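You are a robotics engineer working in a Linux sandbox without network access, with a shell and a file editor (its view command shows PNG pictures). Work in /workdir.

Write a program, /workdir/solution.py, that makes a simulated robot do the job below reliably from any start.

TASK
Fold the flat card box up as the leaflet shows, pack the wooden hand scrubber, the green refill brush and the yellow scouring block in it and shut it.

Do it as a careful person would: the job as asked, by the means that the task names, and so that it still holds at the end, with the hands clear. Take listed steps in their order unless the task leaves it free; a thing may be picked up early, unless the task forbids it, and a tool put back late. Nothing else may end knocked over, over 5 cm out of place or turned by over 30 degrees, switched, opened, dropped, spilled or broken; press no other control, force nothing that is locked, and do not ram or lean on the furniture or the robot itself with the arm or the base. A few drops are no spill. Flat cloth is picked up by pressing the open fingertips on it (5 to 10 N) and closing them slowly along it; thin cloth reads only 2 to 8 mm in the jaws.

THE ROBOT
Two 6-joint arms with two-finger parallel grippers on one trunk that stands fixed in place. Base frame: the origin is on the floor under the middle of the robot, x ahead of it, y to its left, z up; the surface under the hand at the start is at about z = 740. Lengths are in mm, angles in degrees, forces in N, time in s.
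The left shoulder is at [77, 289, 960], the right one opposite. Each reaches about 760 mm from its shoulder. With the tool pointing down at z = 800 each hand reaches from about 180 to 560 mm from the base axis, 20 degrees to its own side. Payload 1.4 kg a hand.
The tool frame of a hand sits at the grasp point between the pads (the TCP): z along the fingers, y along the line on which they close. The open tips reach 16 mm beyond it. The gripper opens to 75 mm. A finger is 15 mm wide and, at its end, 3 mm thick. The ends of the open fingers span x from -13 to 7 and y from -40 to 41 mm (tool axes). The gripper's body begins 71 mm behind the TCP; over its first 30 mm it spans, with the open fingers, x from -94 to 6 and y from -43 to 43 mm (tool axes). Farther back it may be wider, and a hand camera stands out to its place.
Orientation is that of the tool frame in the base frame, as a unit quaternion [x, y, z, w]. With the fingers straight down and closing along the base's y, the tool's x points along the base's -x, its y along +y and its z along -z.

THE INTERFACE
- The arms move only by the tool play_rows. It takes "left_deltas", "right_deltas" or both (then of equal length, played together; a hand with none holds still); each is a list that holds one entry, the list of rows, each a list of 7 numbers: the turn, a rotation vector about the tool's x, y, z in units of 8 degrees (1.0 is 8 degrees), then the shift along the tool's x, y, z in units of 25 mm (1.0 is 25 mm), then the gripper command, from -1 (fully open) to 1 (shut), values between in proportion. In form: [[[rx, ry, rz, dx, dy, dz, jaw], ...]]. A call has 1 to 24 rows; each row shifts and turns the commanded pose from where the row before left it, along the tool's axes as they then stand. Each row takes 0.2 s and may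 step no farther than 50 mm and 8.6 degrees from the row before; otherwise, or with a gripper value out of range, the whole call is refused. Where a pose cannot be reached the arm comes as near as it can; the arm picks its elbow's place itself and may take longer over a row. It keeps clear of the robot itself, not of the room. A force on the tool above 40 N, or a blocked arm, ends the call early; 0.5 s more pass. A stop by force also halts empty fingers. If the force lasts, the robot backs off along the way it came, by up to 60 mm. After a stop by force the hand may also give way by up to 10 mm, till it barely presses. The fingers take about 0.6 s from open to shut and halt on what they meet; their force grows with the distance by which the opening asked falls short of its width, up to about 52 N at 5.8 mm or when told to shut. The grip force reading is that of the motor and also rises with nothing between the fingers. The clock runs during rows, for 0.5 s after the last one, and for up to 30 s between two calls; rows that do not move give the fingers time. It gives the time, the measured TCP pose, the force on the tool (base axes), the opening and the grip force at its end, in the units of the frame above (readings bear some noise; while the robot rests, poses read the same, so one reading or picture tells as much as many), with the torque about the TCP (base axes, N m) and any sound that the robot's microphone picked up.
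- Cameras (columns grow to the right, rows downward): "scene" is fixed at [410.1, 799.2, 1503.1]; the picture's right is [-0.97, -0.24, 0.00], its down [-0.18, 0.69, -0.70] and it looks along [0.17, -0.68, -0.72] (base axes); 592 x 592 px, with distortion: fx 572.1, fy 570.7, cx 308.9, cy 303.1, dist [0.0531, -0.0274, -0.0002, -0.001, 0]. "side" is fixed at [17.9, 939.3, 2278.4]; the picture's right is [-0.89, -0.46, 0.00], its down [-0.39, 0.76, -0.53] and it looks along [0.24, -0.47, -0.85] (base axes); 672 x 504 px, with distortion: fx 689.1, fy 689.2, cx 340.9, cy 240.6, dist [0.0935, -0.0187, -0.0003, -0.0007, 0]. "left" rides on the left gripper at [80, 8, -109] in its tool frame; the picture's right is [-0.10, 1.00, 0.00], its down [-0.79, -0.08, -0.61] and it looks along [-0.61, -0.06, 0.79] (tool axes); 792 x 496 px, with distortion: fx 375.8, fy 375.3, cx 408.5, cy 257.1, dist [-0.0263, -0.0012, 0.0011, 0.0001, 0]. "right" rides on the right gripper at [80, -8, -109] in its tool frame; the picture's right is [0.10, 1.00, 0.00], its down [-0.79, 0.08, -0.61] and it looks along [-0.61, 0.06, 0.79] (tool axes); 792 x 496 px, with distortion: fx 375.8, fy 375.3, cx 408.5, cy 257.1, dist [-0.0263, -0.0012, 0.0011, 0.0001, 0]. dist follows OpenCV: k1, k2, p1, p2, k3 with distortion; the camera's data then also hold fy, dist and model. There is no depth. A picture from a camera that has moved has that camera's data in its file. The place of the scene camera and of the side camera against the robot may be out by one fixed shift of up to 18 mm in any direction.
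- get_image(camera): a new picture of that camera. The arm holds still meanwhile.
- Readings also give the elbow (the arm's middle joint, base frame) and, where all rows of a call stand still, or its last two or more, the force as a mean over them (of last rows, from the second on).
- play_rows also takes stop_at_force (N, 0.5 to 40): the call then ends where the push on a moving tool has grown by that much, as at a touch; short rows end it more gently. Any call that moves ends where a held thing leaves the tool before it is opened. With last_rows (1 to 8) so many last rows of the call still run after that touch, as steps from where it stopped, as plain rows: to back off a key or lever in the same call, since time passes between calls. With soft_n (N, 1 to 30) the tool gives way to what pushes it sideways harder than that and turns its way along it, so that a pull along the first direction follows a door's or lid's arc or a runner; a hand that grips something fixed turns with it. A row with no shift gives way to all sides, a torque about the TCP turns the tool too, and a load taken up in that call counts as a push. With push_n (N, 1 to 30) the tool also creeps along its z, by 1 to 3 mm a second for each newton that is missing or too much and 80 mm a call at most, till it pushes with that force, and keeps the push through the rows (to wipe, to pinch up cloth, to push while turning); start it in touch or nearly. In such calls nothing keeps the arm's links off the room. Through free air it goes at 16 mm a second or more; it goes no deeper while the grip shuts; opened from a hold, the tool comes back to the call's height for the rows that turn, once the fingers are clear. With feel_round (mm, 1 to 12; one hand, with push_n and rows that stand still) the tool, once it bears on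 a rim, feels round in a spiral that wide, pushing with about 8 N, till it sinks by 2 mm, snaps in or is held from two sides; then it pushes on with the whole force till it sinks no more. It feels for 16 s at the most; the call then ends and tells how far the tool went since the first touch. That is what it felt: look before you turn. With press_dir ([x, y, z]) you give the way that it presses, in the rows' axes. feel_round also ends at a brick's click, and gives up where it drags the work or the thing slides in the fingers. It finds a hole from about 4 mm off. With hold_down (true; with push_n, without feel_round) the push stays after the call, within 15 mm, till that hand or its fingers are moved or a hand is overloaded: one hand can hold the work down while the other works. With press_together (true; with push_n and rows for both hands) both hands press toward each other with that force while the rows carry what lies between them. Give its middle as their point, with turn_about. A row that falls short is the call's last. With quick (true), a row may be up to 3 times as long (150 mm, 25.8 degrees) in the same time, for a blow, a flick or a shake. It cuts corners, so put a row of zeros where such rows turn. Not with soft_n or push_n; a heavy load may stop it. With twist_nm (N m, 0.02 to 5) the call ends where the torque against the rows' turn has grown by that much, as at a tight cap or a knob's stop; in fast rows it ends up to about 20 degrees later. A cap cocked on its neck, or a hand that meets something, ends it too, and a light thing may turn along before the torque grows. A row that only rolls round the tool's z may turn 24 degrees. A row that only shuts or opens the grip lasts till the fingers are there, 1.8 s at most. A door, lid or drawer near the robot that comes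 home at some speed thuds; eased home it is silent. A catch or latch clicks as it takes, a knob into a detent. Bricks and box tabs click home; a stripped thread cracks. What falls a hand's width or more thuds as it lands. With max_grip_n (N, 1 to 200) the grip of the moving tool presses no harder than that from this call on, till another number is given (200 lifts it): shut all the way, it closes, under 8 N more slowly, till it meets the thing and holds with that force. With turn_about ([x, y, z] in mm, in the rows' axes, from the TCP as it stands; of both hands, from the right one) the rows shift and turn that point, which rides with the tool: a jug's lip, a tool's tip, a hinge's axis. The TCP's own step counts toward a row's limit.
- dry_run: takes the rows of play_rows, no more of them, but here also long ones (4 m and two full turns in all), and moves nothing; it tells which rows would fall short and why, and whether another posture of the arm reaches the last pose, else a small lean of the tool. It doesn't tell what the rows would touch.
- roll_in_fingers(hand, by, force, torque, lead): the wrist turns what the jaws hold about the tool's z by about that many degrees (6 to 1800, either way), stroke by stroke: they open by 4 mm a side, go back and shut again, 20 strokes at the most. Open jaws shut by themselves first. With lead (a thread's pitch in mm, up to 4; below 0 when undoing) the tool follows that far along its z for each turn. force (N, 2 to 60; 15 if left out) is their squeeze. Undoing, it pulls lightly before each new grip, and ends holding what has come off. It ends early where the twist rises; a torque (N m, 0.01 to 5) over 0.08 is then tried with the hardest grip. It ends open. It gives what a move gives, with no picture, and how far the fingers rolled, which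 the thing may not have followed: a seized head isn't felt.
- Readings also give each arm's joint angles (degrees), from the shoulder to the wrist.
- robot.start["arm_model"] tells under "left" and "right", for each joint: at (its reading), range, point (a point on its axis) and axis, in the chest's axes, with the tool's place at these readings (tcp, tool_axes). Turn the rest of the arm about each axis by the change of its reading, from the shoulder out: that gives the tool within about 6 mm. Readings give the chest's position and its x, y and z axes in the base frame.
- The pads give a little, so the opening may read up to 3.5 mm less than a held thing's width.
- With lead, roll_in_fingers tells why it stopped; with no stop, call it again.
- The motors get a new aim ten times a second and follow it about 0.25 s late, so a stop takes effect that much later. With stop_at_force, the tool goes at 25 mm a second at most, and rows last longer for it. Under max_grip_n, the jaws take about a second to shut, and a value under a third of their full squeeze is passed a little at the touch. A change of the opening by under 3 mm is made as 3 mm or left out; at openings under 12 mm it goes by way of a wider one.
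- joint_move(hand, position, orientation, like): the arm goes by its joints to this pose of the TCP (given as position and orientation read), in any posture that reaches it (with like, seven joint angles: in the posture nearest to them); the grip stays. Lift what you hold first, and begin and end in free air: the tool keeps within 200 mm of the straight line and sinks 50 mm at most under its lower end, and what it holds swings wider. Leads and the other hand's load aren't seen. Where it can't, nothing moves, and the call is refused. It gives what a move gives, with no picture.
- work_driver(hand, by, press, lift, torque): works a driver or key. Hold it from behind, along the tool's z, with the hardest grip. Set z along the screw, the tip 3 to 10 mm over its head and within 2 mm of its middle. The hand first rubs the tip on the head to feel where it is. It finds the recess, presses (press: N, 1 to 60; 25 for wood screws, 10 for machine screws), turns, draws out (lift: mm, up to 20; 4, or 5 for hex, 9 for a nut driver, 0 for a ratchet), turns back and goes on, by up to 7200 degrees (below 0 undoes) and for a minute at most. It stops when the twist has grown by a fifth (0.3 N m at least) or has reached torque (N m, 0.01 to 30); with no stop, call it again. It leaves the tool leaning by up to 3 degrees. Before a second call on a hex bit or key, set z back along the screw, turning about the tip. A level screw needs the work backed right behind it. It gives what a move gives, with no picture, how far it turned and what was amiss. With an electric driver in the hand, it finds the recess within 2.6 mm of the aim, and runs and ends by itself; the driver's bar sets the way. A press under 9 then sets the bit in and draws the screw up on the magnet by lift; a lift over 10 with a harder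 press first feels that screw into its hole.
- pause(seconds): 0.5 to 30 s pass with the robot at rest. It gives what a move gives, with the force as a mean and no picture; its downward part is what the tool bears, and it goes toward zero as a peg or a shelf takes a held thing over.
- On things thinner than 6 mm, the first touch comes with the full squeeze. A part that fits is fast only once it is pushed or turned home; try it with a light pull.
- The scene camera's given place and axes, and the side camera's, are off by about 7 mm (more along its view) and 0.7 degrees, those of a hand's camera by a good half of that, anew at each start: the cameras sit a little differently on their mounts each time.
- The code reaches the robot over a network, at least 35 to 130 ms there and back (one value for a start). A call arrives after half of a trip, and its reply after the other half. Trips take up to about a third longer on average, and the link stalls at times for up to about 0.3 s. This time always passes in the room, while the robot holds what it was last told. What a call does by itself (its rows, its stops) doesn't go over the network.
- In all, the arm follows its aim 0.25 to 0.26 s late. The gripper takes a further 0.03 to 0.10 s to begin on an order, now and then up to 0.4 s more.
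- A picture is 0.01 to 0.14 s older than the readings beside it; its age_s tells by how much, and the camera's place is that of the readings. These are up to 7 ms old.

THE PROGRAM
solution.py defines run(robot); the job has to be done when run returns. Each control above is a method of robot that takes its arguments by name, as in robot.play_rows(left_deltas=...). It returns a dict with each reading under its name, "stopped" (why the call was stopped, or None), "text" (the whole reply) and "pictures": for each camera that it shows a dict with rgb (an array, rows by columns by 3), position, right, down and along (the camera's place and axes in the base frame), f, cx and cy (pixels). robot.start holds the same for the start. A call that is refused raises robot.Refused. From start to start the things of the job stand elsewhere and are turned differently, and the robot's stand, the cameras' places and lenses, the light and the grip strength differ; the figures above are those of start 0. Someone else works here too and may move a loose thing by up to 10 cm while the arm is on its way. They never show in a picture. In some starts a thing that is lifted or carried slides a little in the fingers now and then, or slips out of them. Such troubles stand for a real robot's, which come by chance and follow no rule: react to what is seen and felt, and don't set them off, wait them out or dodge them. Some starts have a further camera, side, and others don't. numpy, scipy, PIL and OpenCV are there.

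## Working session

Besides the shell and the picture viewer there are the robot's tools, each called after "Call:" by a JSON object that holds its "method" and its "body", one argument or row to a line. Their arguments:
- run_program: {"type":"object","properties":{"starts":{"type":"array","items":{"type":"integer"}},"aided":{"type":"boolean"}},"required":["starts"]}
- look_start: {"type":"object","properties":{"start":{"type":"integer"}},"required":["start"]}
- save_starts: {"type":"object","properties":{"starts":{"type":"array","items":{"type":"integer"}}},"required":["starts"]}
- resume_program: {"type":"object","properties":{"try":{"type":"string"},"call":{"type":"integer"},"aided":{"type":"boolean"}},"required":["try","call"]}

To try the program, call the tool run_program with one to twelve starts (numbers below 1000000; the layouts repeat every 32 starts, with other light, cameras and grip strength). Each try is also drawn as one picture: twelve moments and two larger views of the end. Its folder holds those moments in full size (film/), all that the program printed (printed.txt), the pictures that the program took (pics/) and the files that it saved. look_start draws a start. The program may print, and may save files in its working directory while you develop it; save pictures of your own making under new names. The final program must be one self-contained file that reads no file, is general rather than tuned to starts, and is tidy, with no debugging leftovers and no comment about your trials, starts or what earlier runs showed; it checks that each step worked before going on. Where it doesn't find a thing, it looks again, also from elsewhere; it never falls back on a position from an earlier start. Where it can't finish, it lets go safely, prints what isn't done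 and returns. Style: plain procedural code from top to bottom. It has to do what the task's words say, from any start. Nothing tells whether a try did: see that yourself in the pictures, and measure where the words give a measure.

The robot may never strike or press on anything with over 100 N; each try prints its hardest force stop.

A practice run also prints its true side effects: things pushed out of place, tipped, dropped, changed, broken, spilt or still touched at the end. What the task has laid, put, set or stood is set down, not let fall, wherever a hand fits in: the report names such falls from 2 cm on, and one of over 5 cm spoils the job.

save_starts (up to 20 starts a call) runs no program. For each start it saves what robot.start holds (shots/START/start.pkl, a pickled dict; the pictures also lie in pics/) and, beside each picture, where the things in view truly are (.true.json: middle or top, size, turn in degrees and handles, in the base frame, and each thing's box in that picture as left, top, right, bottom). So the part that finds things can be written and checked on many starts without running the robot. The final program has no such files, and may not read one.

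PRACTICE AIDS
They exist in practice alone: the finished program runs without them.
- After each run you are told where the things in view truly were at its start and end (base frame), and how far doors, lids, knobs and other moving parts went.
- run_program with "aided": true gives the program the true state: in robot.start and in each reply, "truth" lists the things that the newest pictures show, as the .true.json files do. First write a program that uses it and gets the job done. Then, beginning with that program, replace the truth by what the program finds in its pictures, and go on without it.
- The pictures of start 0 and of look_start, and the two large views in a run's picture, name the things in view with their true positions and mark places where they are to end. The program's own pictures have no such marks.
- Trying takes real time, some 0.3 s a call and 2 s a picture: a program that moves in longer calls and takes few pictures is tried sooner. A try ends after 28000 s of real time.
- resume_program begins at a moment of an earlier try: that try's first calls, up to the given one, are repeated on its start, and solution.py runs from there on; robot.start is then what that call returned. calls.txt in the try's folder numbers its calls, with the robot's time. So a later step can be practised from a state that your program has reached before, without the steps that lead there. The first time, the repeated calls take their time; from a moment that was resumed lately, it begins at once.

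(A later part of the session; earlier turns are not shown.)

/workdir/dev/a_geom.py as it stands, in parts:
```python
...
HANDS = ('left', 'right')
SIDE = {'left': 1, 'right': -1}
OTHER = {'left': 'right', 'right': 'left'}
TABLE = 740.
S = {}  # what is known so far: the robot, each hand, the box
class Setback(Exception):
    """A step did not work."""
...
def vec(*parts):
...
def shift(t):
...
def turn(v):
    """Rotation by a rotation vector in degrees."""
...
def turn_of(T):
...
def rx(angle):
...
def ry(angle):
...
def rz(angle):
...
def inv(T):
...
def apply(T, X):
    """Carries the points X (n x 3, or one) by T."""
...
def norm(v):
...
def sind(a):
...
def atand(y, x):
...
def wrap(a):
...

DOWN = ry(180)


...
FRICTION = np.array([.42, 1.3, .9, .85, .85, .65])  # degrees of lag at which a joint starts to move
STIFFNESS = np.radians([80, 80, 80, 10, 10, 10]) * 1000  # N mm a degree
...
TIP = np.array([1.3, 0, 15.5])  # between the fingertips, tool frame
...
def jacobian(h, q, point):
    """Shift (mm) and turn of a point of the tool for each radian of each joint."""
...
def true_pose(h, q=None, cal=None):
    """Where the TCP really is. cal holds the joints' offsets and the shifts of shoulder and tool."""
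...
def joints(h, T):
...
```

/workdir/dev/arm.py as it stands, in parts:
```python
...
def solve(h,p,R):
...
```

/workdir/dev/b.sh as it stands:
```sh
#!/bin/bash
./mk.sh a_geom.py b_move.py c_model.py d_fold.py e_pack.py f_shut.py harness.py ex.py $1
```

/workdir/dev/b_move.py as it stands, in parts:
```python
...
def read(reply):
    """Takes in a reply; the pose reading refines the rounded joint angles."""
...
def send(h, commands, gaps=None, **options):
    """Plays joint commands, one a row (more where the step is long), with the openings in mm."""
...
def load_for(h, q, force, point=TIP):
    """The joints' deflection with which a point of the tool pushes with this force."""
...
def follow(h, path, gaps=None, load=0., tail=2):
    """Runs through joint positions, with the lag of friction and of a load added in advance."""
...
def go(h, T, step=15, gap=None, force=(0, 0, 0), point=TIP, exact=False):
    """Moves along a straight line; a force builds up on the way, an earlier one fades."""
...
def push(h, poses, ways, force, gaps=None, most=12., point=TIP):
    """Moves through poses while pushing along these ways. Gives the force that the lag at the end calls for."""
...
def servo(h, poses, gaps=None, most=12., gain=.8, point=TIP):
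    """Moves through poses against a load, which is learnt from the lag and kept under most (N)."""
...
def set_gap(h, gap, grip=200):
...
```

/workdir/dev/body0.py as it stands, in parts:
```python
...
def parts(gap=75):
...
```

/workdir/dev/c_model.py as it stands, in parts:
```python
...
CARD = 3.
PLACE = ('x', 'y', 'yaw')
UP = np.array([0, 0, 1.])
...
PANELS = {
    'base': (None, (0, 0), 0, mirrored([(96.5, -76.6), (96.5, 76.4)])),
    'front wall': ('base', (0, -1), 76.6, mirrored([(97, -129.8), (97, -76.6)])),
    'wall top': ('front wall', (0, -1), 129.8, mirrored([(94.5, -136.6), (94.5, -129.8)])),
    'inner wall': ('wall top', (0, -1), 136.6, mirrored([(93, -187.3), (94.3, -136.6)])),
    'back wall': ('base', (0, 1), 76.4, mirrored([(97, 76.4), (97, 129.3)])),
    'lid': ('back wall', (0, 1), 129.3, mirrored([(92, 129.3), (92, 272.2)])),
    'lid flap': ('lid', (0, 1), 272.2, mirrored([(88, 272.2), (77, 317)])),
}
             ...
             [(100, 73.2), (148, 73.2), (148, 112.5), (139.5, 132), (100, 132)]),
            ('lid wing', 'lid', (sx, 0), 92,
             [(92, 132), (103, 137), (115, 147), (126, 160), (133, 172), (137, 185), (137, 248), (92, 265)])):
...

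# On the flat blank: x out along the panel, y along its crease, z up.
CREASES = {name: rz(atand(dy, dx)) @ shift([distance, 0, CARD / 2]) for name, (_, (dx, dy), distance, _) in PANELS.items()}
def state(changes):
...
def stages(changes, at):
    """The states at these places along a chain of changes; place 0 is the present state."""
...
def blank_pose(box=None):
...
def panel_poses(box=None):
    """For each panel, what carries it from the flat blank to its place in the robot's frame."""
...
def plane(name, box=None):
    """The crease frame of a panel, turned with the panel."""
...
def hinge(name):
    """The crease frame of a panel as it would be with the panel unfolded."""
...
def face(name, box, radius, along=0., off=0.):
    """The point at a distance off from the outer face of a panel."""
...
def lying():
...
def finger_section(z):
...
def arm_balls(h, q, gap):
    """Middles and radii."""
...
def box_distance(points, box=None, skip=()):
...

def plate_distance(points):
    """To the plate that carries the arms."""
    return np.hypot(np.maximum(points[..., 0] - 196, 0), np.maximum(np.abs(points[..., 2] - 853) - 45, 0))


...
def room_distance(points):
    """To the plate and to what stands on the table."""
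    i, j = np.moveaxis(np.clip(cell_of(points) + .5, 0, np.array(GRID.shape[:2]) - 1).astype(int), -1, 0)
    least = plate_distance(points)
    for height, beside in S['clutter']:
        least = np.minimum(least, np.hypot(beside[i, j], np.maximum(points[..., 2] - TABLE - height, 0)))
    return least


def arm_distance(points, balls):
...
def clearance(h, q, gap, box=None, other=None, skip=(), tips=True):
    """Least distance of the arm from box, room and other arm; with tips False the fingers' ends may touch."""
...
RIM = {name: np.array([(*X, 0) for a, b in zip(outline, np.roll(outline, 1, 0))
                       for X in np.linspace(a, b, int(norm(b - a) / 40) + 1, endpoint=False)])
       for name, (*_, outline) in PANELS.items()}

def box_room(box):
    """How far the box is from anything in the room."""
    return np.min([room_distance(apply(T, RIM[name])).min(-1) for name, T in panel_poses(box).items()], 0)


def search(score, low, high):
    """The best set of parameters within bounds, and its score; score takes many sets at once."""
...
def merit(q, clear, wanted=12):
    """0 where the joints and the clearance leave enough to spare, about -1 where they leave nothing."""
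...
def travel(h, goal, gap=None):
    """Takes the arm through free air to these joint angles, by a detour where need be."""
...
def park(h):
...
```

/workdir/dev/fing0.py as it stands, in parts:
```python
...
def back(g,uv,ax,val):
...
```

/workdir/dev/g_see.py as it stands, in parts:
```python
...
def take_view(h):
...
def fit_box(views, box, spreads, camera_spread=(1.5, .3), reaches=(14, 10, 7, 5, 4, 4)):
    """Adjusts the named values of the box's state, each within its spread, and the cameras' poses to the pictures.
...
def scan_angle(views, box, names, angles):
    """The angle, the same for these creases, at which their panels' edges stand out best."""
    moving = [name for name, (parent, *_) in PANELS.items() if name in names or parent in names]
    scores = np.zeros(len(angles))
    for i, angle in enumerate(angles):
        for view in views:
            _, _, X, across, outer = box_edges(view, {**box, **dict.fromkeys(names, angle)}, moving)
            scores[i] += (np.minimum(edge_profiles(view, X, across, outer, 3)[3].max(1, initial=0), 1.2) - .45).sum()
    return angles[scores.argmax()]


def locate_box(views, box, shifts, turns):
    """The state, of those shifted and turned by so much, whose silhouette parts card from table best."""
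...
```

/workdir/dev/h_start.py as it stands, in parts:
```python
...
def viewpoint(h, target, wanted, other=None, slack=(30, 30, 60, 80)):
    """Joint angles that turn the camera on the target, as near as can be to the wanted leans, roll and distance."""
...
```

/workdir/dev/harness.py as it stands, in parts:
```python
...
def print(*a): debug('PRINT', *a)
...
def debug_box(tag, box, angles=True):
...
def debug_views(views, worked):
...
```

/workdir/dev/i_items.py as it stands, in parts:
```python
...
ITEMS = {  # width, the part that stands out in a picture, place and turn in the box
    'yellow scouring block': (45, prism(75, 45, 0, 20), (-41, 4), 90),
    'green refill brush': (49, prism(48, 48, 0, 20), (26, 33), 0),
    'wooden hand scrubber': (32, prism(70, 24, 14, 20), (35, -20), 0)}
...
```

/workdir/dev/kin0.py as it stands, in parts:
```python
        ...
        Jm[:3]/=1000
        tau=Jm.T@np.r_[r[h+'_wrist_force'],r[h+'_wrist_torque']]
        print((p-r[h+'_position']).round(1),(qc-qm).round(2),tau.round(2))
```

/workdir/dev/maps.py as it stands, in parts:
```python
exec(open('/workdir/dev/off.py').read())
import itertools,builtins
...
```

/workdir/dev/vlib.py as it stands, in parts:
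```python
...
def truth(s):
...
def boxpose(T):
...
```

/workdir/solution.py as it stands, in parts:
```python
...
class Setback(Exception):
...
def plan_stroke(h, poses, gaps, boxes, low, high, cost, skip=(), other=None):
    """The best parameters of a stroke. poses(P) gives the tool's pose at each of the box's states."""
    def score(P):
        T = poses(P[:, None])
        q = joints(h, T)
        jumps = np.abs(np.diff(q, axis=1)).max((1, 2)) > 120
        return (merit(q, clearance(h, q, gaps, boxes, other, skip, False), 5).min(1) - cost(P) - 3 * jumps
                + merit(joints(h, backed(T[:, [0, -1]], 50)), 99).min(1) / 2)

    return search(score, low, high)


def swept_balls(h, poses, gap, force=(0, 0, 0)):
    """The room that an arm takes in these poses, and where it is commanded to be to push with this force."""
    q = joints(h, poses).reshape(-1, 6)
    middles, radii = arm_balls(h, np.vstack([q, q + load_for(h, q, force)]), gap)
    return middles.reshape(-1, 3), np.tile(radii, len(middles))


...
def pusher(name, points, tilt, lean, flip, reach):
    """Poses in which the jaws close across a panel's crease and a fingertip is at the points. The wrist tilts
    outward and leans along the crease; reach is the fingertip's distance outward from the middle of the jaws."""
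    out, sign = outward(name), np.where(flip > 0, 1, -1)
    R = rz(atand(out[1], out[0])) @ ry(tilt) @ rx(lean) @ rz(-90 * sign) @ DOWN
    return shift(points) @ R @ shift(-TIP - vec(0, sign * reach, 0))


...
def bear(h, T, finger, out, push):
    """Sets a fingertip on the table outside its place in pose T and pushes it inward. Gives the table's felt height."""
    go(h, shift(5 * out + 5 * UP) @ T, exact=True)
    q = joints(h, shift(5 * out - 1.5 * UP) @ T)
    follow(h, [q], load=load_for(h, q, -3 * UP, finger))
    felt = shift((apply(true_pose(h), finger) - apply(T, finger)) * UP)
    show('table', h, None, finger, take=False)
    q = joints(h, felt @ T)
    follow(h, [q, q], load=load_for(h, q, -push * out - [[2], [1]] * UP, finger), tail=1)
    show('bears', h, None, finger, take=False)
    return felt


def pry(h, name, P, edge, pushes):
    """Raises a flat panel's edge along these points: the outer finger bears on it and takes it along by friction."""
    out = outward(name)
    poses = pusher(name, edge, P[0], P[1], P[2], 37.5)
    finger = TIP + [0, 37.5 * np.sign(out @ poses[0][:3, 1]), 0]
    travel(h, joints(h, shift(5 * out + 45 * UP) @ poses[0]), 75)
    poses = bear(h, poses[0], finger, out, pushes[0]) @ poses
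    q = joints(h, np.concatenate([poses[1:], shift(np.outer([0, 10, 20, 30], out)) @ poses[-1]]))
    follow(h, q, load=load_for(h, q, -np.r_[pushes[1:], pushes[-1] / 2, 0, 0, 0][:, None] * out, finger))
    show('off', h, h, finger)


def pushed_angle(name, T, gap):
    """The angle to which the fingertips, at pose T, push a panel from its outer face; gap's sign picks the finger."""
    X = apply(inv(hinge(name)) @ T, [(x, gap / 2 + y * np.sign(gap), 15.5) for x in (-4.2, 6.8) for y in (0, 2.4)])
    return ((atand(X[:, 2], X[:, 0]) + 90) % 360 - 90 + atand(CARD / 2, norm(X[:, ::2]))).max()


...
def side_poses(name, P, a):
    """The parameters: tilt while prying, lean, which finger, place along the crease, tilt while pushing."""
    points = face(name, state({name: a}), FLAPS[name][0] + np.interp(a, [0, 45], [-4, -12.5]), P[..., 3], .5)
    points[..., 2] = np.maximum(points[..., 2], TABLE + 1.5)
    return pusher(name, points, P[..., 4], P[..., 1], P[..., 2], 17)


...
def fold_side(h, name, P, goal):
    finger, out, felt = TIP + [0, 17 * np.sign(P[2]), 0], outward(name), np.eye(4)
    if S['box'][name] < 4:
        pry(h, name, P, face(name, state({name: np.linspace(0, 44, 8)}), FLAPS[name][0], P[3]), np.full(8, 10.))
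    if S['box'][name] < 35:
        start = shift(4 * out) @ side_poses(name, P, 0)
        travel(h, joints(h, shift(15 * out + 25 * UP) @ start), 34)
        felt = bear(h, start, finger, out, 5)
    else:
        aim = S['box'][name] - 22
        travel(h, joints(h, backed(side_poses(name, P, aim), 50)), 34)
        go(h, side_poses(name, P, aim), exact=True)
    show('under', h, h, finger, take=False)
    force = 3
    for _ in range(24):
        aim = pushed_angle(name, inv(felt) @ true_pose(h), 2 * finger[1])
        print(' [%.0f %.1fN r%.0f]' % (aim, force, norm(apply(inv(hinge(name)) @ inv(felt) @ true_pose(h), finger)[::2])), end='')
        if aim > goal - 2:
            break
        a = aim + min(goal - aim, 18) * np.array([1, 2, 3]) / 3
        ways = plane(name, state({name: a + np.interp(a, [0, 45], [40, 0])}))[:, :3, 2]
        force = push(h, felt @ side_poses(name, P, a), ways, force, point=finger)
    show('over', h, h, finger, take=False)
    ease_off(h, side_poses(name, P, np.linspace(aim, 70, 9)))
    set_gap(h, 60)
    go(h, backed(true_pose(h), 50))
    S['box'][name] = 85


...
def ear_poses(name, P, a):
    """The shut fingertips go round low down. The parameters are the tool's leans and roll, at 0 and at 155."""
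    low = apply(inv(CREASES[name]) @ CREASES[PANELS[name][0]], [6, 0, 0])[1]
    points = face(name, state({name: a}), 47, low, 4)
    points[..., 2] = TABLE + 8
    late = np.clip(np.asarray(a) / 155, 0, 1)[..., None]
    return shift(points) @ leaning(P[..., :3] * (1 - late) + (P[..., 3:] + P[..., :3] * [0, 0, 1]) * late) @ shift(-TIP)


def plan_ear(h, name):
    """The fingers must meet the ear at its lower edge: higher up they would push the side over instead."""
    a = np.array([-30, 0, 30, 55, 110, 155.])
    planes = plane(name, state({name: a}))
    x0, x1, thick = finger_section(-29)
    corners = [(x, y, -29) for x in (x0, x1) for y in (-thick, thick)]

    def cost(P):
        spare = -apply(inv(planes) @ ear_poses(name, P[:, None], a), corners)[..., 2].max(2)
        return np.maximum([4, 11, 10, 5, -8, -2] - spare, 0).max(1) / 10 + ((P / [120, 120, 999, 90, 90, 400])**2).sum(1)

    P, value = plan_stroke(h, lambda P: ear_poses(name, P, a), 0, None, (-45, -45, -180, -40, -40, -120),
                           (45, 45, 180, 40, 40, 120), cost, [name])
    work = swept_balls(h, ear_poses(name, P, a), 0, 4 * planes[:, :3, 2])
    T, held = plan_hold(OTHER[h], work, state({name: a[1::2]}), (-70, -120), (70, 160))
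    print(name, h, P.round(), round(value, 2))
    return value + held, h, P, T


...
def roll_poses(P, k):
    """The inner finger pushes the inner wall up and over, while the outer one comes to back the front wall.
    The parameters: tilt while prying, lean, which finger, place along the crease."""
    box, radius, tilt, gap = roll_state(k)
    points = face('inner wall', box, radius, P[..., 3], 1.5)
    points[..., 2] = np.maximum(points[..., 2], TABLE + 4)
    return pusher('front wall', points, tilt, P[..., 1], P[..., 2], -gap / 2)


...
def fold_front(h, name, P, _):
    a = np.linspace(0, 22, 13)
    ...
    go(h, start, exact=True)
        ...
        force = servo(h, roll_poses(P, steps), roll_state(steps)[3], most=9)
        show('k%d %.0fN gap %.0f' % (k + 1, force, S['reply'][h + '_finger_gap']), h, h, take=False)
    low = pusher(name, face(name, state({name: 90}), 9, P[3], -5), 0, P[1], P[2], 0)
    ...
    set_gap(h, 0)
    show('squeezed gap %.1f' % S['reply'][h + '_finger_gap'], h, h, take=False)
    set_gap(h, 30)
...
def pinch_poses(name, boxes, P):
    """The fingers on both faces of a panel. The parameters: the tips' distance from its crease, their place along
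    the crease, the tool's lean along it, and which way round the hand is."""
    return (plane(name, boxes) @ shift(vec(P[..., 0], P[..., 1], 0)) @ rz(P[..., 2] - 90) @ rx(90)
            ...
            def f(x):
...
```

```bash
cd /workdir/dev && mkdir -p old && mv an*.py arm.py blank0.py body0.py c_model_old.py cal.py d_fold_old*.py e[0-9]*.py fing0.py kin0.py mockfix.py plot.py top.py vis.py ex.py old/ && cp d_fold.py e_pack.py f_shut.py old/ && cat > d_fold.py <<'EOF'


# ---------------------------------------------------------------- planning a stroke, holding the card down

GOOD, POOR = -.8, -2.  # values of a plan: good enough as the box lies, and not to be tried


def plan_stroke(h, poses, gaps, boxes, low, high, cost, skip=(), other=None):
    """The best parameters of a stroke. poses(P) gives the tool's pose at each of the box's states."""
    def score(P):
        T = poses(P[:, None])
        q = joints(h, T)
        jumps = np.abs(np.diff(q, axis=1)).max((1, 2)) > 120
        return (merit(q, clearance(h, q, gaps, boxes, other, skip, False), 5).min(1) - cost(P) - 3 * jumps
                + merit(joints(h, backed(T[:, [0, -1]], 50)), 99).min(1) / 2)

    return search(score, low, high)


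def swept_balls(h, poses, gap, force=(0, 0, 0)):
    """The room that an arm takes in these poses, and where it is commanded to be to push with this force."""
    q = joints(h, poses).reshape(-1, 6)
    middles, radii = arm_balls(h, np.vstack([q, q + load_for(h, q, force)]), gap)
    return middles.reshape(-1, 3), np.tile(radii, len(middles))


def off_table(points):
    return np.maximum(S['edge'] + 15 - points[..., 0], 0) / 10


def plan_hold(h, other, boxes, low, high, aim=(0, 0), height=CARD):
    """A pose over the blank in which the shut fingertips press down, clear of the other arm and of the panels."""
    touched = lying() if height == CARD else FRONT

    def poses(P):
        return shift(vec(P[..., 3], P[..., 4], height)) @ leaning(P) @ shift(-TIP)

    def score(P):
        T = blank_pose() @ poses(P)
        q = joints(h, T)
        every = np.repeat(q[:, None], np.broadcast(*boxes.values()).size, 1)
        tips = np.repeat(apply(T, TIP)[:, None, None], every.shape[1], 1)
        clear = np.minimum(clearance(h, every, 0, boxes, tips=False), box_distance(tips, boxes, touched)[..., 0] - 6).min(1)
        pressed = q + load_for(h, q, -24 * UP)
        middles, radii = arm_balls(h, np.array([q, pressed]), 0)
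        clear = np.minimum(clear, (body_distance(middles) - radii).min((0, 2)) + 5)
        apart = (arm_distance(middles, other) - radii).min((0, 2))
        J = np.swapaxes(jacobian(h, q, TIP), -1, -2)
        friction = norm(norm(np.linalg.pinv(J)[:, :3] * STIFFNESS * FRICTION))
        return (merit(q, np.minimum(clear, apart / 2)) + merit(joints(h, backed(T, 70)), 99) + merit(pressed, 99) / 2
                - friction / 25 + .25 + np.minimum(apart / 60 - 1, 0) / 3 - off_table(apply(T, TIP))
                - (norm(P[:, :2]) / 100)**2 - (norm(P[:, 3:] - aim) / 300)**2)

    best, value = search(score, (-50, -50, -180, *low), (50, 50, 180, *high))
    return poses(best), value


def hold(h, spot, against=(0, 0, 0), force=20):
    approach(h, backed(blank_pose() @ spot, 70), 0)
    S[h]['holds'] = T = blank_pose() @ spot
    go(h, backed(T, 6), exact=True)
    q = joints(h, T)
    load = load_for(h, q, -force * UP)
    felt = np.linalg.solve(jacobian(h, q, TIP).T, STIFFNESS * (load + np.clip(load, -FRICTION, FRICTION)))[:3]
    go(h, T, step=2, force=-force * min(1, 25 / norm(felt)) * UP)
    if norm(against):
        follow(h, [q], load=S[h]['load'] + load_for(h, q, against))
    hand, share = S[h], min(1, 28 / norm(S['reply'][h + '_wrist_force']))
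    send(h, [hand['q'] + share * (hand['command'] - hand['q'])] * 2)
    show('holds', h)


def let_go(h):
    T = S[h].pop('holds')
    go(h, shift(4 * UP) @ T, step=2)
    go(h, backed(T, 70))


def ease_off(h, poses, gaps=None):
    follow(h, joints(h, poses), gaps, np.linspace(S[h]['load'], 0, len(poses) + 1)[1:])


def pusher(name, points, tilt, lean, flip, reach):
    """Poses in which the jaws close across a panel's crease and a fingertip is at the points. The wrist tilts
    outward and leans along the crease; reach is the fingertip's distance outward from the middle of the jaws."""
    out, sign = outward(name), np.where(flip > 0, 1, -1)
    R = rz(atand(out[1], out[0])) @ ry(tilt) @ rx(lean) @ rz(-90 * sign) @ DOWN
    return shift(points) @ R @ shift(-TIP - vec(0, sign * reach, 0))


def outward(name):
    return (blank_pose() @ CREASES[name])[:3, 0]


def bear(h, T, finger, out, push):
    """Sets a fingertip on the table outside its place in pose T and pushes it inward. Gives the table's felt height."""
    go(h, shift(5 * out + 5 * UP) @ T, exact=True)
    q = joints(h, shift(5 * out - 1.5 * UP) @ T)
    follow(h, [q], load=load_for(h, q, -3 * UP, finger))
    felt = shift((apply(true_pose(h), finger) - apply(T, finger)) * UP)
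    show('table', h, finger)
    q = joints(h, felt @ T)
    follow(h, [q, q], load=load_for(h, q, -push * out - [[2], [1]] * UP, finger), tail=1)
    show('bears', h, finger)
    return felt


def pry(h, name, P, edge, pushes):
    """Raises a flat panel's edge along these points: the outer finger bears on it and takes it along by friction."""
    out = outward(name)
    poses = pusher(name, edge, P[0], P[1], P[2], 37.5)
    finger = TIP + [0, 37.5 * np.sign(out @ poses[0][:3, 1]), 0]
    travel(h, joints(h, shift(5 * out + 35 * UP) @ poses[0]), 75)
    poses = bear(h, poses[0], finger, out, pushes[0]) @ poses
    q = joints(h, np.concatenate([poses[1:], shift(np.outer([0, 10, 20, 30], out)) @ poses[-1]]))
    follow(h, q, load=load_for(h, q, -np.r_[pushes[1:], pushes[-1] / 2, 0, 0, 0][:, None] * out, finger))
    show('pried', h, finger, h)


# ---------------------------------------------------------------- the sides and the lid's wings

FLAPS = {}  # width, middle of the straight edge, room along it, where the other hand may hold
for hand_name in HANDS:
    near, far = sorted((-55 * SIDE[hand_name], 15 * SIDE[hand_name]))
    FLAPS[hand_name + ' side'] = 53.5, 0, 25, (near, -55), (far, 55), (0, 0)
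    FLAPS[hand_name + ' lid wing'] = 45, -212 * SIDE[hand_name], 12, (near, 165), (far, 255), (0, 212)


def side_poses(name, P, a):
    """The parameters: tilt while prying, lean, which finger, place along the crease, tilt while pushing."""
    points = face(name, state({name: a}), FLAPS[name][0] + np.interp(a, [0, 45], [-4, -12.5]), P[..., 3], .5)
    points[..., 2] = np.maximum(points[..., 2], TABLE + 1.5)
    return pusher(name, points, P[..., 4], P[..., 1], P[..., 2], 17)


def first_angle(name):
    """Where the finger starts behind a panel: on the table, unless the panel stands well up."""
    return S['box'][name] - 22 if S['box'][name] > 35 else 0


def plan_side(h, name, goal):
    width, middle, room, *holding = FLAPS[name]
    a = np.array([0, 40, first_angle(name), 90, goal])
    used = np.arange(2 if a[2] else 0, 5)

    def poses(P):
        edge = face(name, state({name: a[:2]}), width, P[..., 3])
        prying = pusher(name, edge, P[..., 0], P[..., 1], P[..., 2], 37.5)
        return np.concatenate([prying, side_poses(name, P, a[2:])], -3)[..., used, :, :]

    def cost(P):
        beside = face(name, state({name: 0}), width + 5, P[:, 3])
        return (((P - [8, 0, 0, middle, 38]) / [30, 50, 99, 100, 50])**2).sum(1) + off_table(beside) * (not a[2])

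    P, value = plan_stroke(h, poses, np.where(used < 2, 75, 34), state({name: a[used]}), (6, -15, -1, middle - room, 25),
                           (16, 15, 1, middle + room, 45), cost)
    out = outward(name)
    work = swept_balls(h, poses(P)[-2:], 34, -5 * out - 6 * UP)
    if not a[2]:
        work = join(work, swept_balls(h, poses(P)[:2], 75, -12 * out))
    spot, held = plan_hold(OTHER[h], work, state({name: a[2:]}), *holding) if value > POOR else (None, 0)
    return value + held, h, P, spot


def pushed_angle(name, T, gap):
    """The angle to which the fingertips, at pose T, push a panel from its outer face; gap's sign picks the finger."""
    X = apply(inv(hinge(name)) @ T, [(x, gap / 2 + y * np.sign(gap), 15.5) for x in (-4.2, 6.8) for y in (0, 2.4)])
    return ((atand(X[:, 2], X[:, 0]) + 90) % 360 - 90 + atand(CARD / 2, norm(X[:, ::2]))).max()


def fold_side(name, goal, h, P, spot):
    """Gets a finger under the panel and pushes it over to the goal, from where it springs back."""
    finger, out, aim, felt = TIP + [0, 17 * np.sign(P[2]), 0], outward(name), first_angle(name), np.eye(4)
    hold(OTHER[h], spot, 2.5 * out)
    approach(h, backed(side_poses(name, P, aim), 55), 34)
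    if S['box'][name] < 6:
        pry(h, name, P, face(name, state({name: np.linspace(0, 44, 8)}), FLAPS[name][0], P[3]), np.full(8, 10.))
    if aim:
        go(h, side_poses(name, P, aim), exact=True)
    else:
        start = shift(4 * out) @ side_poses(name, P, 0)
        travel(h, joints(h, shift(15 * out + 25 * UP) @ start), 34)
        felt = bear(h, start, finger, out, 5)
    force = 3
    for _ in range(16):
        aim = pushed_angle(name, inv(felt) @ true_pose(h), 2 * finger[1])
        debug(' [%.0f %.1fN r%.0f]' % (aim, force, norm(apply(inv(hinge(name)) @ inv(felt) @ true_pose(h), finger)[::2])), end='')
        if aim > goal - 2:
            break
        a = aim + min(goal - aim, 18) * np.array([1, 2, 3]) / 3
        ways = plane(name, state({name: a + np.interp(a, [0, 45], [40, 0])}))[:, :3, 2]
        force = push(h, felt @ side_poses(name, P, a), ways, force, most=12 if goal > 100 else 5, point=finger)
    show('over', h, finger, h)
    ease_off(h, side_poses(name, P, np.linspace(aim, min(aim, 90) - 20, 9)))
    set_gap(h, 60)
    go(h, backed(true_pose(h), 50))
    S['box'][name] = 87
    let_go(OTHER[h])


# ---------------------------------------------------------------- the ears

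def ear_poses(name, P, a):
    """The shut fingertips go round low down. The parameters are the tool's leans and roll, at 0 and at 155."""
    low = apply(inv(CREASES[name]) @ CREASES[PANELS[name][0]], [6, 0, 0])[1]
    points = face(name, state({name: a}), 47, low, 4)
    points[..., 2] = TABLE + 8
    late = np.clip(np.asarray(a) / 155, 0, 1)[..., None]
    return shift(points) @ leaning(P[..., :3] * (1 - late) + (P[..., 3:] + P[..., :3] * [0, 0, 1]) * late) @ shift(-TIP)


def plan_ear(h, name, goal):
    """The fingers must meet the ear at its lower edge: higher up they would push the side over instead."""
    a = np.array([-30, 0, 30, 55, 110, goal - 5])
    planes = plane(name, state({name: a}))
    x0, x1, thick = finger_section(-29)
    corners = [(x, y, -29) for x in (x0, x1) for y in (-thick, thick)]

    def cost(P):
        spare = -apply(inv(planes) @ ear_poses(name, P[:, None], a), corners)[..., 2].max(2)
        return np.maximum([4, 11, 10, 5, -8, -2] - spare, 0).max(1) / 10 + ((P / [120, 120, 999, 90, 90, 400])**2).sum(1)

    P, value = plan_stroke(h, lambda P: ear_poses(name, P, a), 0, None, (-45, -45, -180, -40, -40, -120),
                           (45, 45, 180, 40, 40, 120), cost, [name])
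    work = swept_balls(h, ear_poses(name, P, a), 0, 4 * planes[:, :3, 2])
    spot, held = plan_hold(OTHER[h], work, state({name: a[1::2]}), (-70, -120), (70, 160)) if value > POOR else (None, 0)
    return value + held, h, P, spot


def fold_ear(name, goal, h, P, spot):
    a = np.linspace(S['box'][name] - 20, goal, 31)
    hold(OTHER[h], spot)
    approach(h, backed(ear_poses(name, P, a[0]), 60), 0)
    path, ways, force = ear_poses(name, P, a), plane(name, state({name: a + 10}))[:, :3, 2], 0
    go(h, path[0], exact=True)
    for i in range(1, 31, 5):
        force = push(h, path[i:i + 5], ways[i:i + 5], force, most=6)
        debug(' [%.0f %.1fN]' % (a[i + 4], force), end='')
    show('over', h, TIP, h)
    ease_off(h, ear_poses(name, P, np.linspace(goal, 60, 14)))
    go(h, backed(true_pose(h), 60))
    S['box'][name] = 85
    let_go(OTHER[h])


# ---------------------------------------------------------------- the front wall

ROLL = np.array([  # front wall, both creases of its top, fingertip from the inner wall's crease, tilt, opening
    (0, 0, 42, 44, 0), (20, 6, 36, 44, 0), (45, 14, 32, 40, 0), (75, 14, 30, 35, 24), (90, 24, 31, 35, 52),
    (90, 55, 33, 42, 55), (90, 80, 35, 36, 53), (90, 105, 36, 25, 48), (90, 130, 37, 10, 38), (90, 150, 38, 0, 27)], float)
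FRONT = ('front wall', 'wall top', 'inner wall')
SEATED = dict(zip(FRONT, (90, 84, 96)))


def roll_state(k):
    wall, top, radius, tilt, gap = [np.interp(k, np.arange(len(ROLL)), column) for column in ROLL.T]
    wall = np.maximum(wall, S['box']['front wall'] - 8)
    top = np.maximum(top, S['box']['wall top'] + S['box']['inner wall'] + np.minimum(top, 16))
    return state(dict(zip(FRONT, (wall, top / 2, top / 2)))), radius, tilt, gap


def roll_poses(P, k):
    """The inner finger pushes the inner wall up and over, while the outer one comes to back the front wall.
    The parameters: tilt while prying, lean, which finger, place along the crease."""
    box, radius, tilt, gap = roll_state(k)
    points = face('inner wall', box, radius, P[..., 3], 1.5)
    points[..., 2] = np.maximum(points[..., 2], TABLE + 4)
    return pusher('front wall', points, tilt, P[..., 1], P[..., 2], -gap / 2)


def plan_front(h, name, _):
    k = np.array([0, 0, 2, 4, 6, 9])
    flat = state(dict.fromkeys(FRONT, np.zeros(1)))

    def poses(P):
        edge = face(name, flat, 110.7, P[..., 3])
        return np.concatenate([pusher(name, edge, P[..., 0], P[..., 1], P[..., 2], 37.5), roll_poses(P, k[1:])], -3)

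    def cost(P):
        return (((P - [8, 0, 0, 0]) / [30, 40, 99, 60])**2).sum(1) + off_table(face(name, flat, 120, P[:, 3]))

    P, value = plan_stroke(h, poses, [75, *ROLL[k[1:], 4]], roll_state(k)[0], (6, -12, -1, -18), (16, 12, 1, 18), cost, FRONT)
    work = swept_balls(h, poses(P), 50, -5 * outward(name) - 2 * UP)
    spot, held = plan_hold(OTHER[h], work, roll_state(k[1::2])[0], (-70, 0), (70, 55), (0, 15)) if value > POOR else (None, 0)
    return value + held, h, P, spot


def fold_front(name, _, h, P, spot):
    """Raises the front wall, rolls the inner wall over it and seats the tabs."""
    hold(OTHER[h], spot)
    approach(h, backed(roll_poses(P, 0), 70), 0)
    if face('inner wall', S['box'], 50.7)[2] < TABLE + 9:
        a = np.linspace(0, 22, 13)
        pry(h, name, P, face('inner wall', state(dict.fromkeys(FRONT, a)), 50.7, P[3]), np.interp(a, [2, 10], [10, 8]))
    start = shift(15 * outward(name)) @ roll_poses(P, 0)
    go(h, backed(start, 50), gap=0)
    go(h, start, exact=True)
    go(h, roll_poses(P, 0), step=5)
    for k in range(len(ROLL) - 1):
        steps = k + np.arange(1, 7) / 6
        force = servo(h, roll_poses(P, steps), roll_state(steps)[3], most=9)
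        show('k%d %.0fN gap %.0f' % (k + 1, force, opening(h)), h, TIP, h if k in (1, 8) else None)
    seat_tabs(h, pusher(name, face(name, state({name: 90}), 26, P[3], -5), 0, P[1], P[2], 0))
    let_go(OTHER[h])


def seat_tabs(h, astride):
    """Squeezes the two walls together and strips them downward in a light grip, till the tabs are heard to click."""
    clicks = S['clicks']
    for _ in range(3):
        follow(h, joints(h, true_pose(h)[None]))
        set_gap(h, 0)
        show('squeezed gap %.1f' % opening(h), h, TIP, h)
        if opening(h) < 5:
            break
        set_gap(h, 0, 10)
        q = joints(h, true_pose(h))
        for force in (10, 20):
            follow(h, [q] * 4, load=load_for(h, q, -force * UP))
            show('strip %d gap %.1f' % (force, opening(h)), h)
        follow(h, joints(h, true_pose(h)[None]))
        if S['clicks'] >= clicks + 2:
            S['box'].update(SEATED)
            break
        set_gap(h, 0)
        set_gap(h, 22)
        go(h, astride, step=5)
    set_gap(h, 30)
    go(h, backed(true_pose(h), 65))


# ---------------------------------------------------------------- moving a panel, or the box, in a pinch

def pinch_poses(name, boxes, P):
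    """The fingers on both faces of a panel. The parameters: the tips' distance from its crease, their place along
    the crease, the tool's lean along it, and which way round the hand is."""
    return (plane(name, boxes) @ shift(vec(P[..., 0], P[..., 1], 0)) @ rz(P[..., 2] - 90) @ rx(90)
            @ rz(180 * (P[..., 3] > 0)) @ shift(-TIP))


def plan_pinch(h, name, changes, radius=30, room=45, lean=55):
    boxes = stages(changes, np.r_[0, np.linspace(0, len(changes), 3 * len(changes) + 1)])
    gaps = np.r_[40, np.full(3 * len(changes) + 1, 3)]
    P, value = plan_stroke(h, lambda P: pinch_poses(name, boxes, P), gaps, boxes, (radius, -room, -lean, -1),
                           (radius, room, lean, 1), lambda P: (P[:, 1] / 150)**2 + (P[:, 2] / 120)**2, [name])
    return value, h, name, P


def lead(h, name, P, changes):
    """Pinches a panel, takes it through these changes of the box and lets it go."""
    approach(h, backed(pinch_poses(name, S['box'], P), 55), 40)
    go(h, pinch_poses(name, S['box'], P), exact=True)
    set_gap(h, 0)
    for change in changes:
        ends = pinch_poses(name, stages([change], [0, 1]), P)
        n = int(max(norm((ends[1] - ends[0])[:3, 3]) / 9, norm(turn_of(inv(ends[0]) @ ends[1])) / 3.5)) + 2
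        boxes = stages([change], np.arange(1, n + 1) / n)
        for part in np.array_split(np.arange(n), n // 8 + 1):
            if opening(h) < 1:
                raise Setback(f'the {name} is not between the fingers')
            force = servo(h, pinch_poses(name, boxes, P)[part], most=6, gain=.6)
            S['box'] = {key: values[part[-1]] for key, values in boxes.items()}
            debug(' [%.0fN %.1f]' % (force, opening(h)), end='')
    show('led', h)
    follow(h, joints(h, true_pose(h)[None]))
    set_gap(h, 30)
    go(h, backed(true_pose(h), 55))


def plan_carry(changes):
    walls = [name for name in SIDES if S['box'][name] > 60]
    return max((plan_pinch(h, name, changes) for h in HANDS for name in walls), key=first, default=(-99, None, None, None))


def carry(changes, h, name, P):
    park(OTHER[h])
    lead(h, name, P, changes)


def placed(places):
    return state(dict(zip(PLACE, np.moveaxis(places, -1, 0))))


def route_to(goal):
    """The changes by which the box slides to this place, on a curve that keeps it clear."""
    start = np.array([S['box'][key] for key in PLACE])
    way = np.r_[goal[:2] - start[:2], wrap(goal[2] - start[2])]

    def places(bulge, n):
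        t = np.arange(1, n + 1)[:, None] / n
        return start + t * way + sind(180 * t) * bulge[..., None, :]

    def score(bulge):
        room = np.minimum(box_room(placed(places(bulge, 12))), 18)
        return room.min(1) + room.mean(1) - norm(bulge) / 25

    bulge, _ = search(score, (-120, -120, -30), (120, 160, 30))
    debug('  route', start, goal, bulge, box_room(placed(places(bulge, 12))).round())
    return [dict(zip(PLACE, place)) for place in places(bulge, 4 if norm(bulge) > 15 or abs(way[2]) > 40 else 2)]


def best_place(home, judge):
    """The place near home that is judged best, or None if none beats the present one."""
    box, unit = S['box'], np.array([1, 2, .5])
    places = home + np.mgrid[-60:141:20, -60:201:20, -24:25:8].reshape(3, -1).T
    places = places[box_room(placed(places)) > 12]
    best, value = None, judge()
    for _ in range(10):
        if value > GOOD or not len(places):
            break
        place = places[norm((places - home) / unit).argmin()]
        places = places[norm((places - place) / unit) > 30]
        S['box'] = placed(place)
        judged, S['box'] = judge(), box
        debug('  place', place, round(judged, 2))
        if judged > value + .1:
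            best, value = place, judged
    return best


def relocate(home, judge):
    """Slides the box by a side wall to where the next steps can be done, with a new grip where one won't do."""
    goal = best_place(home, judge)
    changes = [] if goal is None else route_to(goal)
    while changes:
        plans = []
        for n in range(len(changes), 0, -1):
            plans.append((*plan_carry(changes[:n]), n))
            if plans[-1][0] > -1:
                break
        value, h, name, P, n = max(plans, key=first)
        debug('  carry', h, name, P, n, round(value, 2))
        if value < POOR:
            raise Setback('no hand can move the box from where it is')
        carry(changes[:n], h, name, P)
        changes = changes[n:]
        look()


# ---------------------------------------------------------------- the lid's flap

CREASING = [{'back wall': 45, 'lid': 25}, {'lid': 58}, {'back wall': 38, 'lid': 15, 'lid flap': 95}]
CREASED = {'back wall': 39, 'lid': 30, 'lid flap': 45}


def plan_flap(h, name, _):
    value, _, _, P = plan_pinch(h, name, CREASING, 18, 30, 40)
    boxes = stages(CREASING, np.arange(0, 3.1, .5))
    work = swept_balls(h, pinch_poses(name, boxes, P), 20)
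    spot, held = plan_hold(OTHER[h], work, boxes, (-50, -40), (50, 30)) if value > POOR else (None, 0)
    return value + held, h, P, spot


def fold_flap(name, _, h, P, spot):
    """Creases lid and flap only so far that the flap will press on the inner wall and keep the lid shut."""
    hold(OTHER[h], spot)
    lead(h, name, P, CREASING + [{'back wall': 45, 'lid': 25, 'lid flap': 50}])
    S['box'].update(CREASED)
    let_go(OTHER[h])
EOF
python3 - <<'EOF'
import re
p='/workdir/dev/'
s=open(p+'a_geom.py').read()
s=s.replace('''DOWN = ry(180)
''','''def first(items):
    return items[0]


def join(*groups):
    return [np.concatenate(parts) for parts in zip(*groups)]


def leaning(P):
    """Tool orientations from rows of (lean toward x, lean toward y, roll): where the wrist goes."""
    return turn(vec(-P[..., 1], P[..., 0], 0)) @ rz(P[..., 2]) @ DOWN


def backed(T, distance):
    return T @ shift([0, 0, -distance])


DOWN = ry(180)
''')
open(p+'a_geom.py','w').write(s)
s=open(p+'b_move.py').read()
s+='''

def opening(h):
    return S['reply'][h + '_finger_gap']
'''
open(p+'b_move.py','w').write(s)
s=open(p+'c_model.py').read()
s=s.replace('''def plate_distance(points):
    """To the plate that carries the arms."""
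    return np.hypot(np.maximum(points[..., 0] - 196, 0), np.maximum(np.abs(points[..., 2] - 853) - 45, 0))
''','''def body_distance(points):
    """To the plate that carries the arms, and to the trunk below it."""
    plate = np.hypot(np.maximum(points[..., 0] - 196, 0), np.maximum(np.abs(points[..., 2] - 853) - 45, 0))
    return np.minimum(plate, np.hypot(np.maximum(norm(points[..., :2]) - 120, 0), np.maximum(points[..., 2] - 853, 0)))
''').replace('''    """To the plate and to what stands on the table."""''','''    """To the robot's body and to what stands on the table."""''').replace('least = plate_distance(points)','least = body_distance(points)')
s=s.replace('''def box_room(box):
    """How far the box is from anything in the room."""
    return np.min([room_distance(apply(T, RIM[name])).min(-1) for name, T in panel_poses(box).items()], 0)
''','''def box_middle(box=None):
    """The centre of mass."""
    areas = {name: cv2.contourArea(np.float32(outline)) for name, (*_, outline) in PANELS.items()}
    return sum(areas[name] * apply(T, RIM[name].mean(0)) for name, T in panel_poses(box).items()) / sum(areas.values())


def box_room(box):
    """How far the box is from anything in the room, and from tipping over the table's edge."""
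    rooms = [room_distance(apply(T, RIM[name])).min(-1) for name, T in panel_poses(box).items()]
    return np.min(rooms + [box_middle(box)[..., 0] - S['edge'] - 30], 0)
''')
s=s.replace('''# On the flat blank: x out along the panel''','''SIDES, EARS, WINGS = ([name for name in PANELS if name.endswith(kind)] for kind in ('side', 'ear', 'wing'))

# On the flat blank: x out along the panel''')
open(p+'c_model.py','w').write(s)
s=open(p+'g_see.py').read()
s=s.replace("if name in names or parent in names]","if name in names or parent in names or 'tip' in names]")
open(p+'g_see.py','w').write(s)
EOF
cat > j_look.py <<'EOF'


# ---------------------------------------------------------------- keeping track of the box

LOOKS = [(-10, 30, 0, 340), (-30, 15, 50, 400), (10, 40, -50, 400)]


def track(views, box, worked):
    """Fits the box to the views; the creases just worked are searched over their whole range. Gives the state and
    the share of its silhouette that was found."""
    place = dict(x=12, y=12, yaw=5)
    box = fit_box(views, box, place, reaches=(20, 14, 10, 7))[0]
    for names, angles in worked:
        box.update(dict.fromkeys(names, scan_angle(views, box, names, angles)))
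    loose = {name: 5 for name in sorted(S['loose']) if box[name] != 0}
    box, _, _, found = fit_box(views, box, {**place, **loose}, reaches=(10, 7, 5, 4, 4))
    if box['tip']:
        box['tip'] = box['back wall'] = (box['tip'] + box['back wall']) / 2
    return box, sum(f.sum() for f in found) / (sum(len(f) for f in found) + 1)


def look(worked=()):
    """Finds the box anew with both hands' cameras, from other places if need be."""
    S['loose'].update(name for names, _ in worked for name in names)
    for wanted in LOOKS:
        left = viewpoint('left', box_middle(), wanted)
        right = viewpoint('right', box_middle(), wanted, arm_balls('left', left, 75))
        travel('right', right, 0)
        travel('left', left, 0)
        views = [take_view(h) for h in HANDS]
        debug_views(views, worked)
        box, share = track(views, S['box'], worked)
        if share < .7:
            box, share = max((box, share), track(views, locate_box(views, S['box'], 125, 40), worked), key=lambda pair: pair[1])
        debug_box('look %.2f' % share, box)
        if share > .55:
            S['box'] = box
            return
    raise Setback('the box is not to be seen as it should be')


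def approach(h, T, gap):
    """Goes to a pose near the box and makes sure from there that the box is where it was."""
    travel(h, joints(h, T), gap)
    view = take_view(h)
    box, _, _, (found,) = fit_box([view], S['box'], dict(x=4, y=4, yaw=2))
    debug_views([view], None)
    debug_box('glance %s %d/%d' % (h, found.sum(), len(found)), box, False)
    if len(found) > 25 and found.mean() < .3 or norm((blank_pose(box) - blank_pose())[:3, 3]) > 12:
        raise Setback('the box has moved')
    S['box'] = box
EOF
cat > off.py <<'EOF'
import pickle,sys,time,builtins
debug=lambda *a,**k:builtins.print(*a,**k)
show=debug_reply=debug_views=debug_box=checkpoint=lambda *a,**k:None
exec(''.join(open('/workdir/dev/'+f).read() for f in open('/workdir/dev/parts.txt').read().split()+['draw.py']))
np.set_printoptions(suppress=True,precision=1,linewidth=200)
for h in HANDS: S[h]=dict(cal=np.zeros(12),q=np.array([-30,0,95,70,90,0.]),gap=0,load=np.zeros(6))
S.update(clutter=[],edge=0,clicks=0,loose=set())
FLAT={n:0. for n in PANELS if n!='base'}
S['box']=dict(x=400.,y=105.,yaw=-95.,tip=0.,**FLAT)
TRAY={**{n:90. for n in PANELS if 'side' in n or 'ear' in n},'front wall':90,'wall top':85,'inner wall':94}
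EOF
echo "a_geom.py b_move.py c_model.py g_see.py h_start.py i_items.py j_look.py d_fold.py" > parts.txt
cat > t6.py <<'EOF'
exec(open('/workdir/dev/off.py').read())
from vlib import load,truth,boxpose
for s in range(int(sys.argv[1]),32,2):
    T=truth(s); x,y,yaw=boxpose(T); S['box']=dict(FLAT,x=x,y=y,yaw=np.degrees(yaw),tip=0)
    r=[max((plan_side(h,n,151) for h in HANDS),key=first) for n in SIDES]
    print(s,'%.0f %.0f %.0f'%(x,y,np.degrees(yaw)),' '.join('%.1f%s'%(p[0],p[1][0]) for p in r),flush=True)
EOF
export OPENBLAS_NUM_THREADS=1; (python3 t6.py 0 > /tmp/o0 & python3 t6.py 1 > /tmp/o1; wait); sort -n /tmp/o0 /tmp/o1 | paste - - -; python3 -c "
from vlib import *
T=truth(0)
for k,v in T.items():
    if 'card box' not in k or k=='flat card box': print(k,{a:b for a,b in v.items() if a!='name'})
"
```

```text
0 530 149 33 -0.3r -9.6l	1 381 70 -10 -5.3l -5.7r	2 436 205 -76 -0.3l -0.4r
3 431 230 -43 -0.4l -4.4l	4 416 210 -59 -0.3l -1.0r	5 459 168 -70 -0.3l -0.5r
6 534 69 44 -0.3r -5.5l	7 336 131 -86 -0.3l -0.4r	8 412 329 -138 -1.3l -0.4r
9 371 196 -87 -0.3l -0.4r	10 428 147 -76 -0.3l -0.4r	11 502 122 19 -0.5r -12.9l
12 370 119 -96 -0.3l -0.3r	13 330 224 -112 -0.4l -0.6r	14 431 197 25 -0.4r -2.1l
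15 376 213 -147 -0.5l -2.8l	16 374 175 -29 -4.7l -6.5l	17 447 260 -84 -0.5l -0.7r
18 332 125 16 -7.2r -0.5l	19 402 225 -24 -2.3l -7.1l	20 424 79 26 -0.3r -2.4l
21 329 163 25 -6.1l -0.5l	22 384 117 -15 -5.2l -6.2r	23 474 178 -13 -0.4l -20.5l
24 391 246 -77 -0.3l -0.4r	25 540 195 43 -0.3r -7.4l	26 476 72 17 -0.5r -10.0l
27 346 199 -9 -7.3r -2.3l	28 404 239 -119 -0.5l -0.3r	29 437 203 -13 -0.4l -14.7l
30 536 151 21 -0.4r -17.1l	31 425 184 -54 -0.3l -2.4r	
flat card box {'centre': [530.0, 149.0, 741.0], 'size': [193.0, 153.0, 3.0], 'yaw': 33.0, 'tilt': 0, 'foot_top_z': [740.0, 743.0], 'box': [360, 180, 514, 355]}
wooden hand scrubber {'centre': [359.0, -213.0, 754.0], 'size': [80.0, 32.0, 20.0], 'yaw': -93.0, 'tilt': 0, 'foot_top_z': [744.0, 764.0], 'box': [9, 156, 120, 202]}
green refill brush {'centre': [443.0, -227.0, 754.0], 'size': [49.0, 49.0, 20.0], 'yaw': 83.0, 'tilt': 0, 'foot_top_z': [744.0, 764.0], 'box': [74, 231, 135, 279]}
yellow scouring block {'centre': [527.0, -235.0, 754.0], 'size': [75.0, 45.0, 20.0], 'yaw': -100.0, 'tilt': 0, 'foot_top_z': [744.0, 764.0], 'box': [96, 292, 180, 333]}
grey order tray {'centre': [443.0, -224.0, 746.0], 'size': [125.0, 280.0, 12.0], 'yaw': -97.0, 'tilt': 0, 'foot_top_z': [740.0, 752.0], 'box': [-9, 110, 196, 343]}
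```

```bash
cd /workdir/dev && grep -n -i -A12 "def drag" old/*.py ../runs/03*/solution.py | head -40; cat > e_pack.py <<'EOF'


# ---------------------------------------------------------------- packing

def item_poses(name, P):
    """The grasp where the thing lies and where it is to go. The parameters: the tool's lean along the thing and
    across it, and its roll at either place, which for a thing that is not round is one of two."""
    width, _, place, yaw = ITEMS[name]
    rolls = P[..., 2:] if 'brush' in name else 180. * (np.abs(P[..., 2:]) > 90)
    height = 7 + np.abs(P[..., :1]) / 12 + (width / 2 + 8) * np.abs(sind(P[..., 1:2])) / 2
    grasp = shift(height * UP) @ ry(P[..., 0]) @ rx(P[..., 1]) @ DOWN @ shift(-TIP + [0, 0, 3])
    return S[name] @ rz(rolls[..., 0]) @ grasp, blank_pose() @ shift([*place, CARD]) @ rz(yaw + rolls[..., 1]) @ grasp


def plan_item(h, name):
    def poses(P):
        take, put = item_poses(name, P)
        return np.concatenate([take, shift(80 * UP) @ take, shift(80 * UP) @ put, put], -3)

    P, value = plan_stroke(h, poses, ITEMS[name][0] + np.array([24, 0, 0, 10]), None, (-45, -12, -180, -180),
                           (45, 12, 180, 180), lambda P: (P[:, 0] / 80)**2 + (P[:, 1] / 20)**2)
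    return value, h, P
EOF
echo "a_geom.py b_move.py c_model.py g_see.py h_start.py i_items.py j_look.py d_fold.py e_pack.py" > parts.txt
cat > t7.py <<'EOF'
exec(open('/workdir/dev/off.py').read())
from vlib import load,truth,boxpose
S['box'].update(TRAY,x=390,y=110,yaw=-8,**CREASED,**dict.fromkeys(WINGS,90))
for s in range(int(sys.argv[1]),32,2):
    T=truth(s); o='%2d tray %4.0f %4.0f %4.0f'%(s,*T['grey order tray']['centre'][:2],T['grey order tray']['yaw'])
    for n in ITEMS:
        if n not in T: o+=' | ?'; continue
        S[n]=shift([*T[n]['centre'][:2],744])@rz(T[n]['yaw'])
        v,h,P=max((plan_item(h,n) for h in HANDS),key=first)
        o+=' | %s %3.0f %4.0f %4.0f: %5.1f%s %3.0f %3.0f'%(n[0],*T[n]['centre'][:2],(T[n]['yaw']+90)%180-90,max(v,-9.9),h[0],*P[:2])
    print(o,flush=True)
EOF
export OPENBLAS_NUM_THREADS=1; (python3 t7.py 0 > /tmp/o0 & python3 t7.py 1 > /tmp/o1; wait); sort -n /tmp/o0 /tmp/o1
```

```text
 0 tray  443 -224  -97 | y 527 -235   80:  -0.0r -10  -1 | g 443 -227   83:  -0.1r -23  -0 | w 359 -213   87:  -0.1r  -8   6
 1 tray  388 -247   98 | y 304 -259  -85:  -0.0r -10  -0 | g 388 -244  -82:  -0.1r -23   0 | w 472 -235  -78:  -0.0r -15   2
 2 tray  551 -167  176 | y 545 -251   -7:  -0.0r -10  -1 | g 548 -166   -4:  -0.1r -23  -0 | w 557  -82    0:  -0.0r -18   0
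 3 tray  439 -106 -106 | y 520 -130   71:  -0.0r -10  -1 | g 438 -109   74:  -0.1l -21  -0 | w 357  -82   78:  -0.0l  -1   0Traceback (most recent call last):
  File "/workdir/dev/t7.py", line 5, in <module>
    T=truth(s); o='%2d tray %4.0f %4.0f %4.0f'%(s,*T['grey order tray']['centre'][:2],T['grey order tray']['yaw'])
                                                   ~^^^^^^^^^^^^^^^^^^^
KeyError: 'grey order tray'
Traceback (most recent call last):
  File "/workdir/dev/t7.py", line 5, in <module>
    T=truth(s); o='%2d tray %4.0f %4.0f %4.0f'%(s,*T['grey order tray']['centre'][:2],T['grey order tray']['yaw'])
                                                   ~^^^^^^^^^^^^^^^^^^^
KeyError: 'grey order tray'
```

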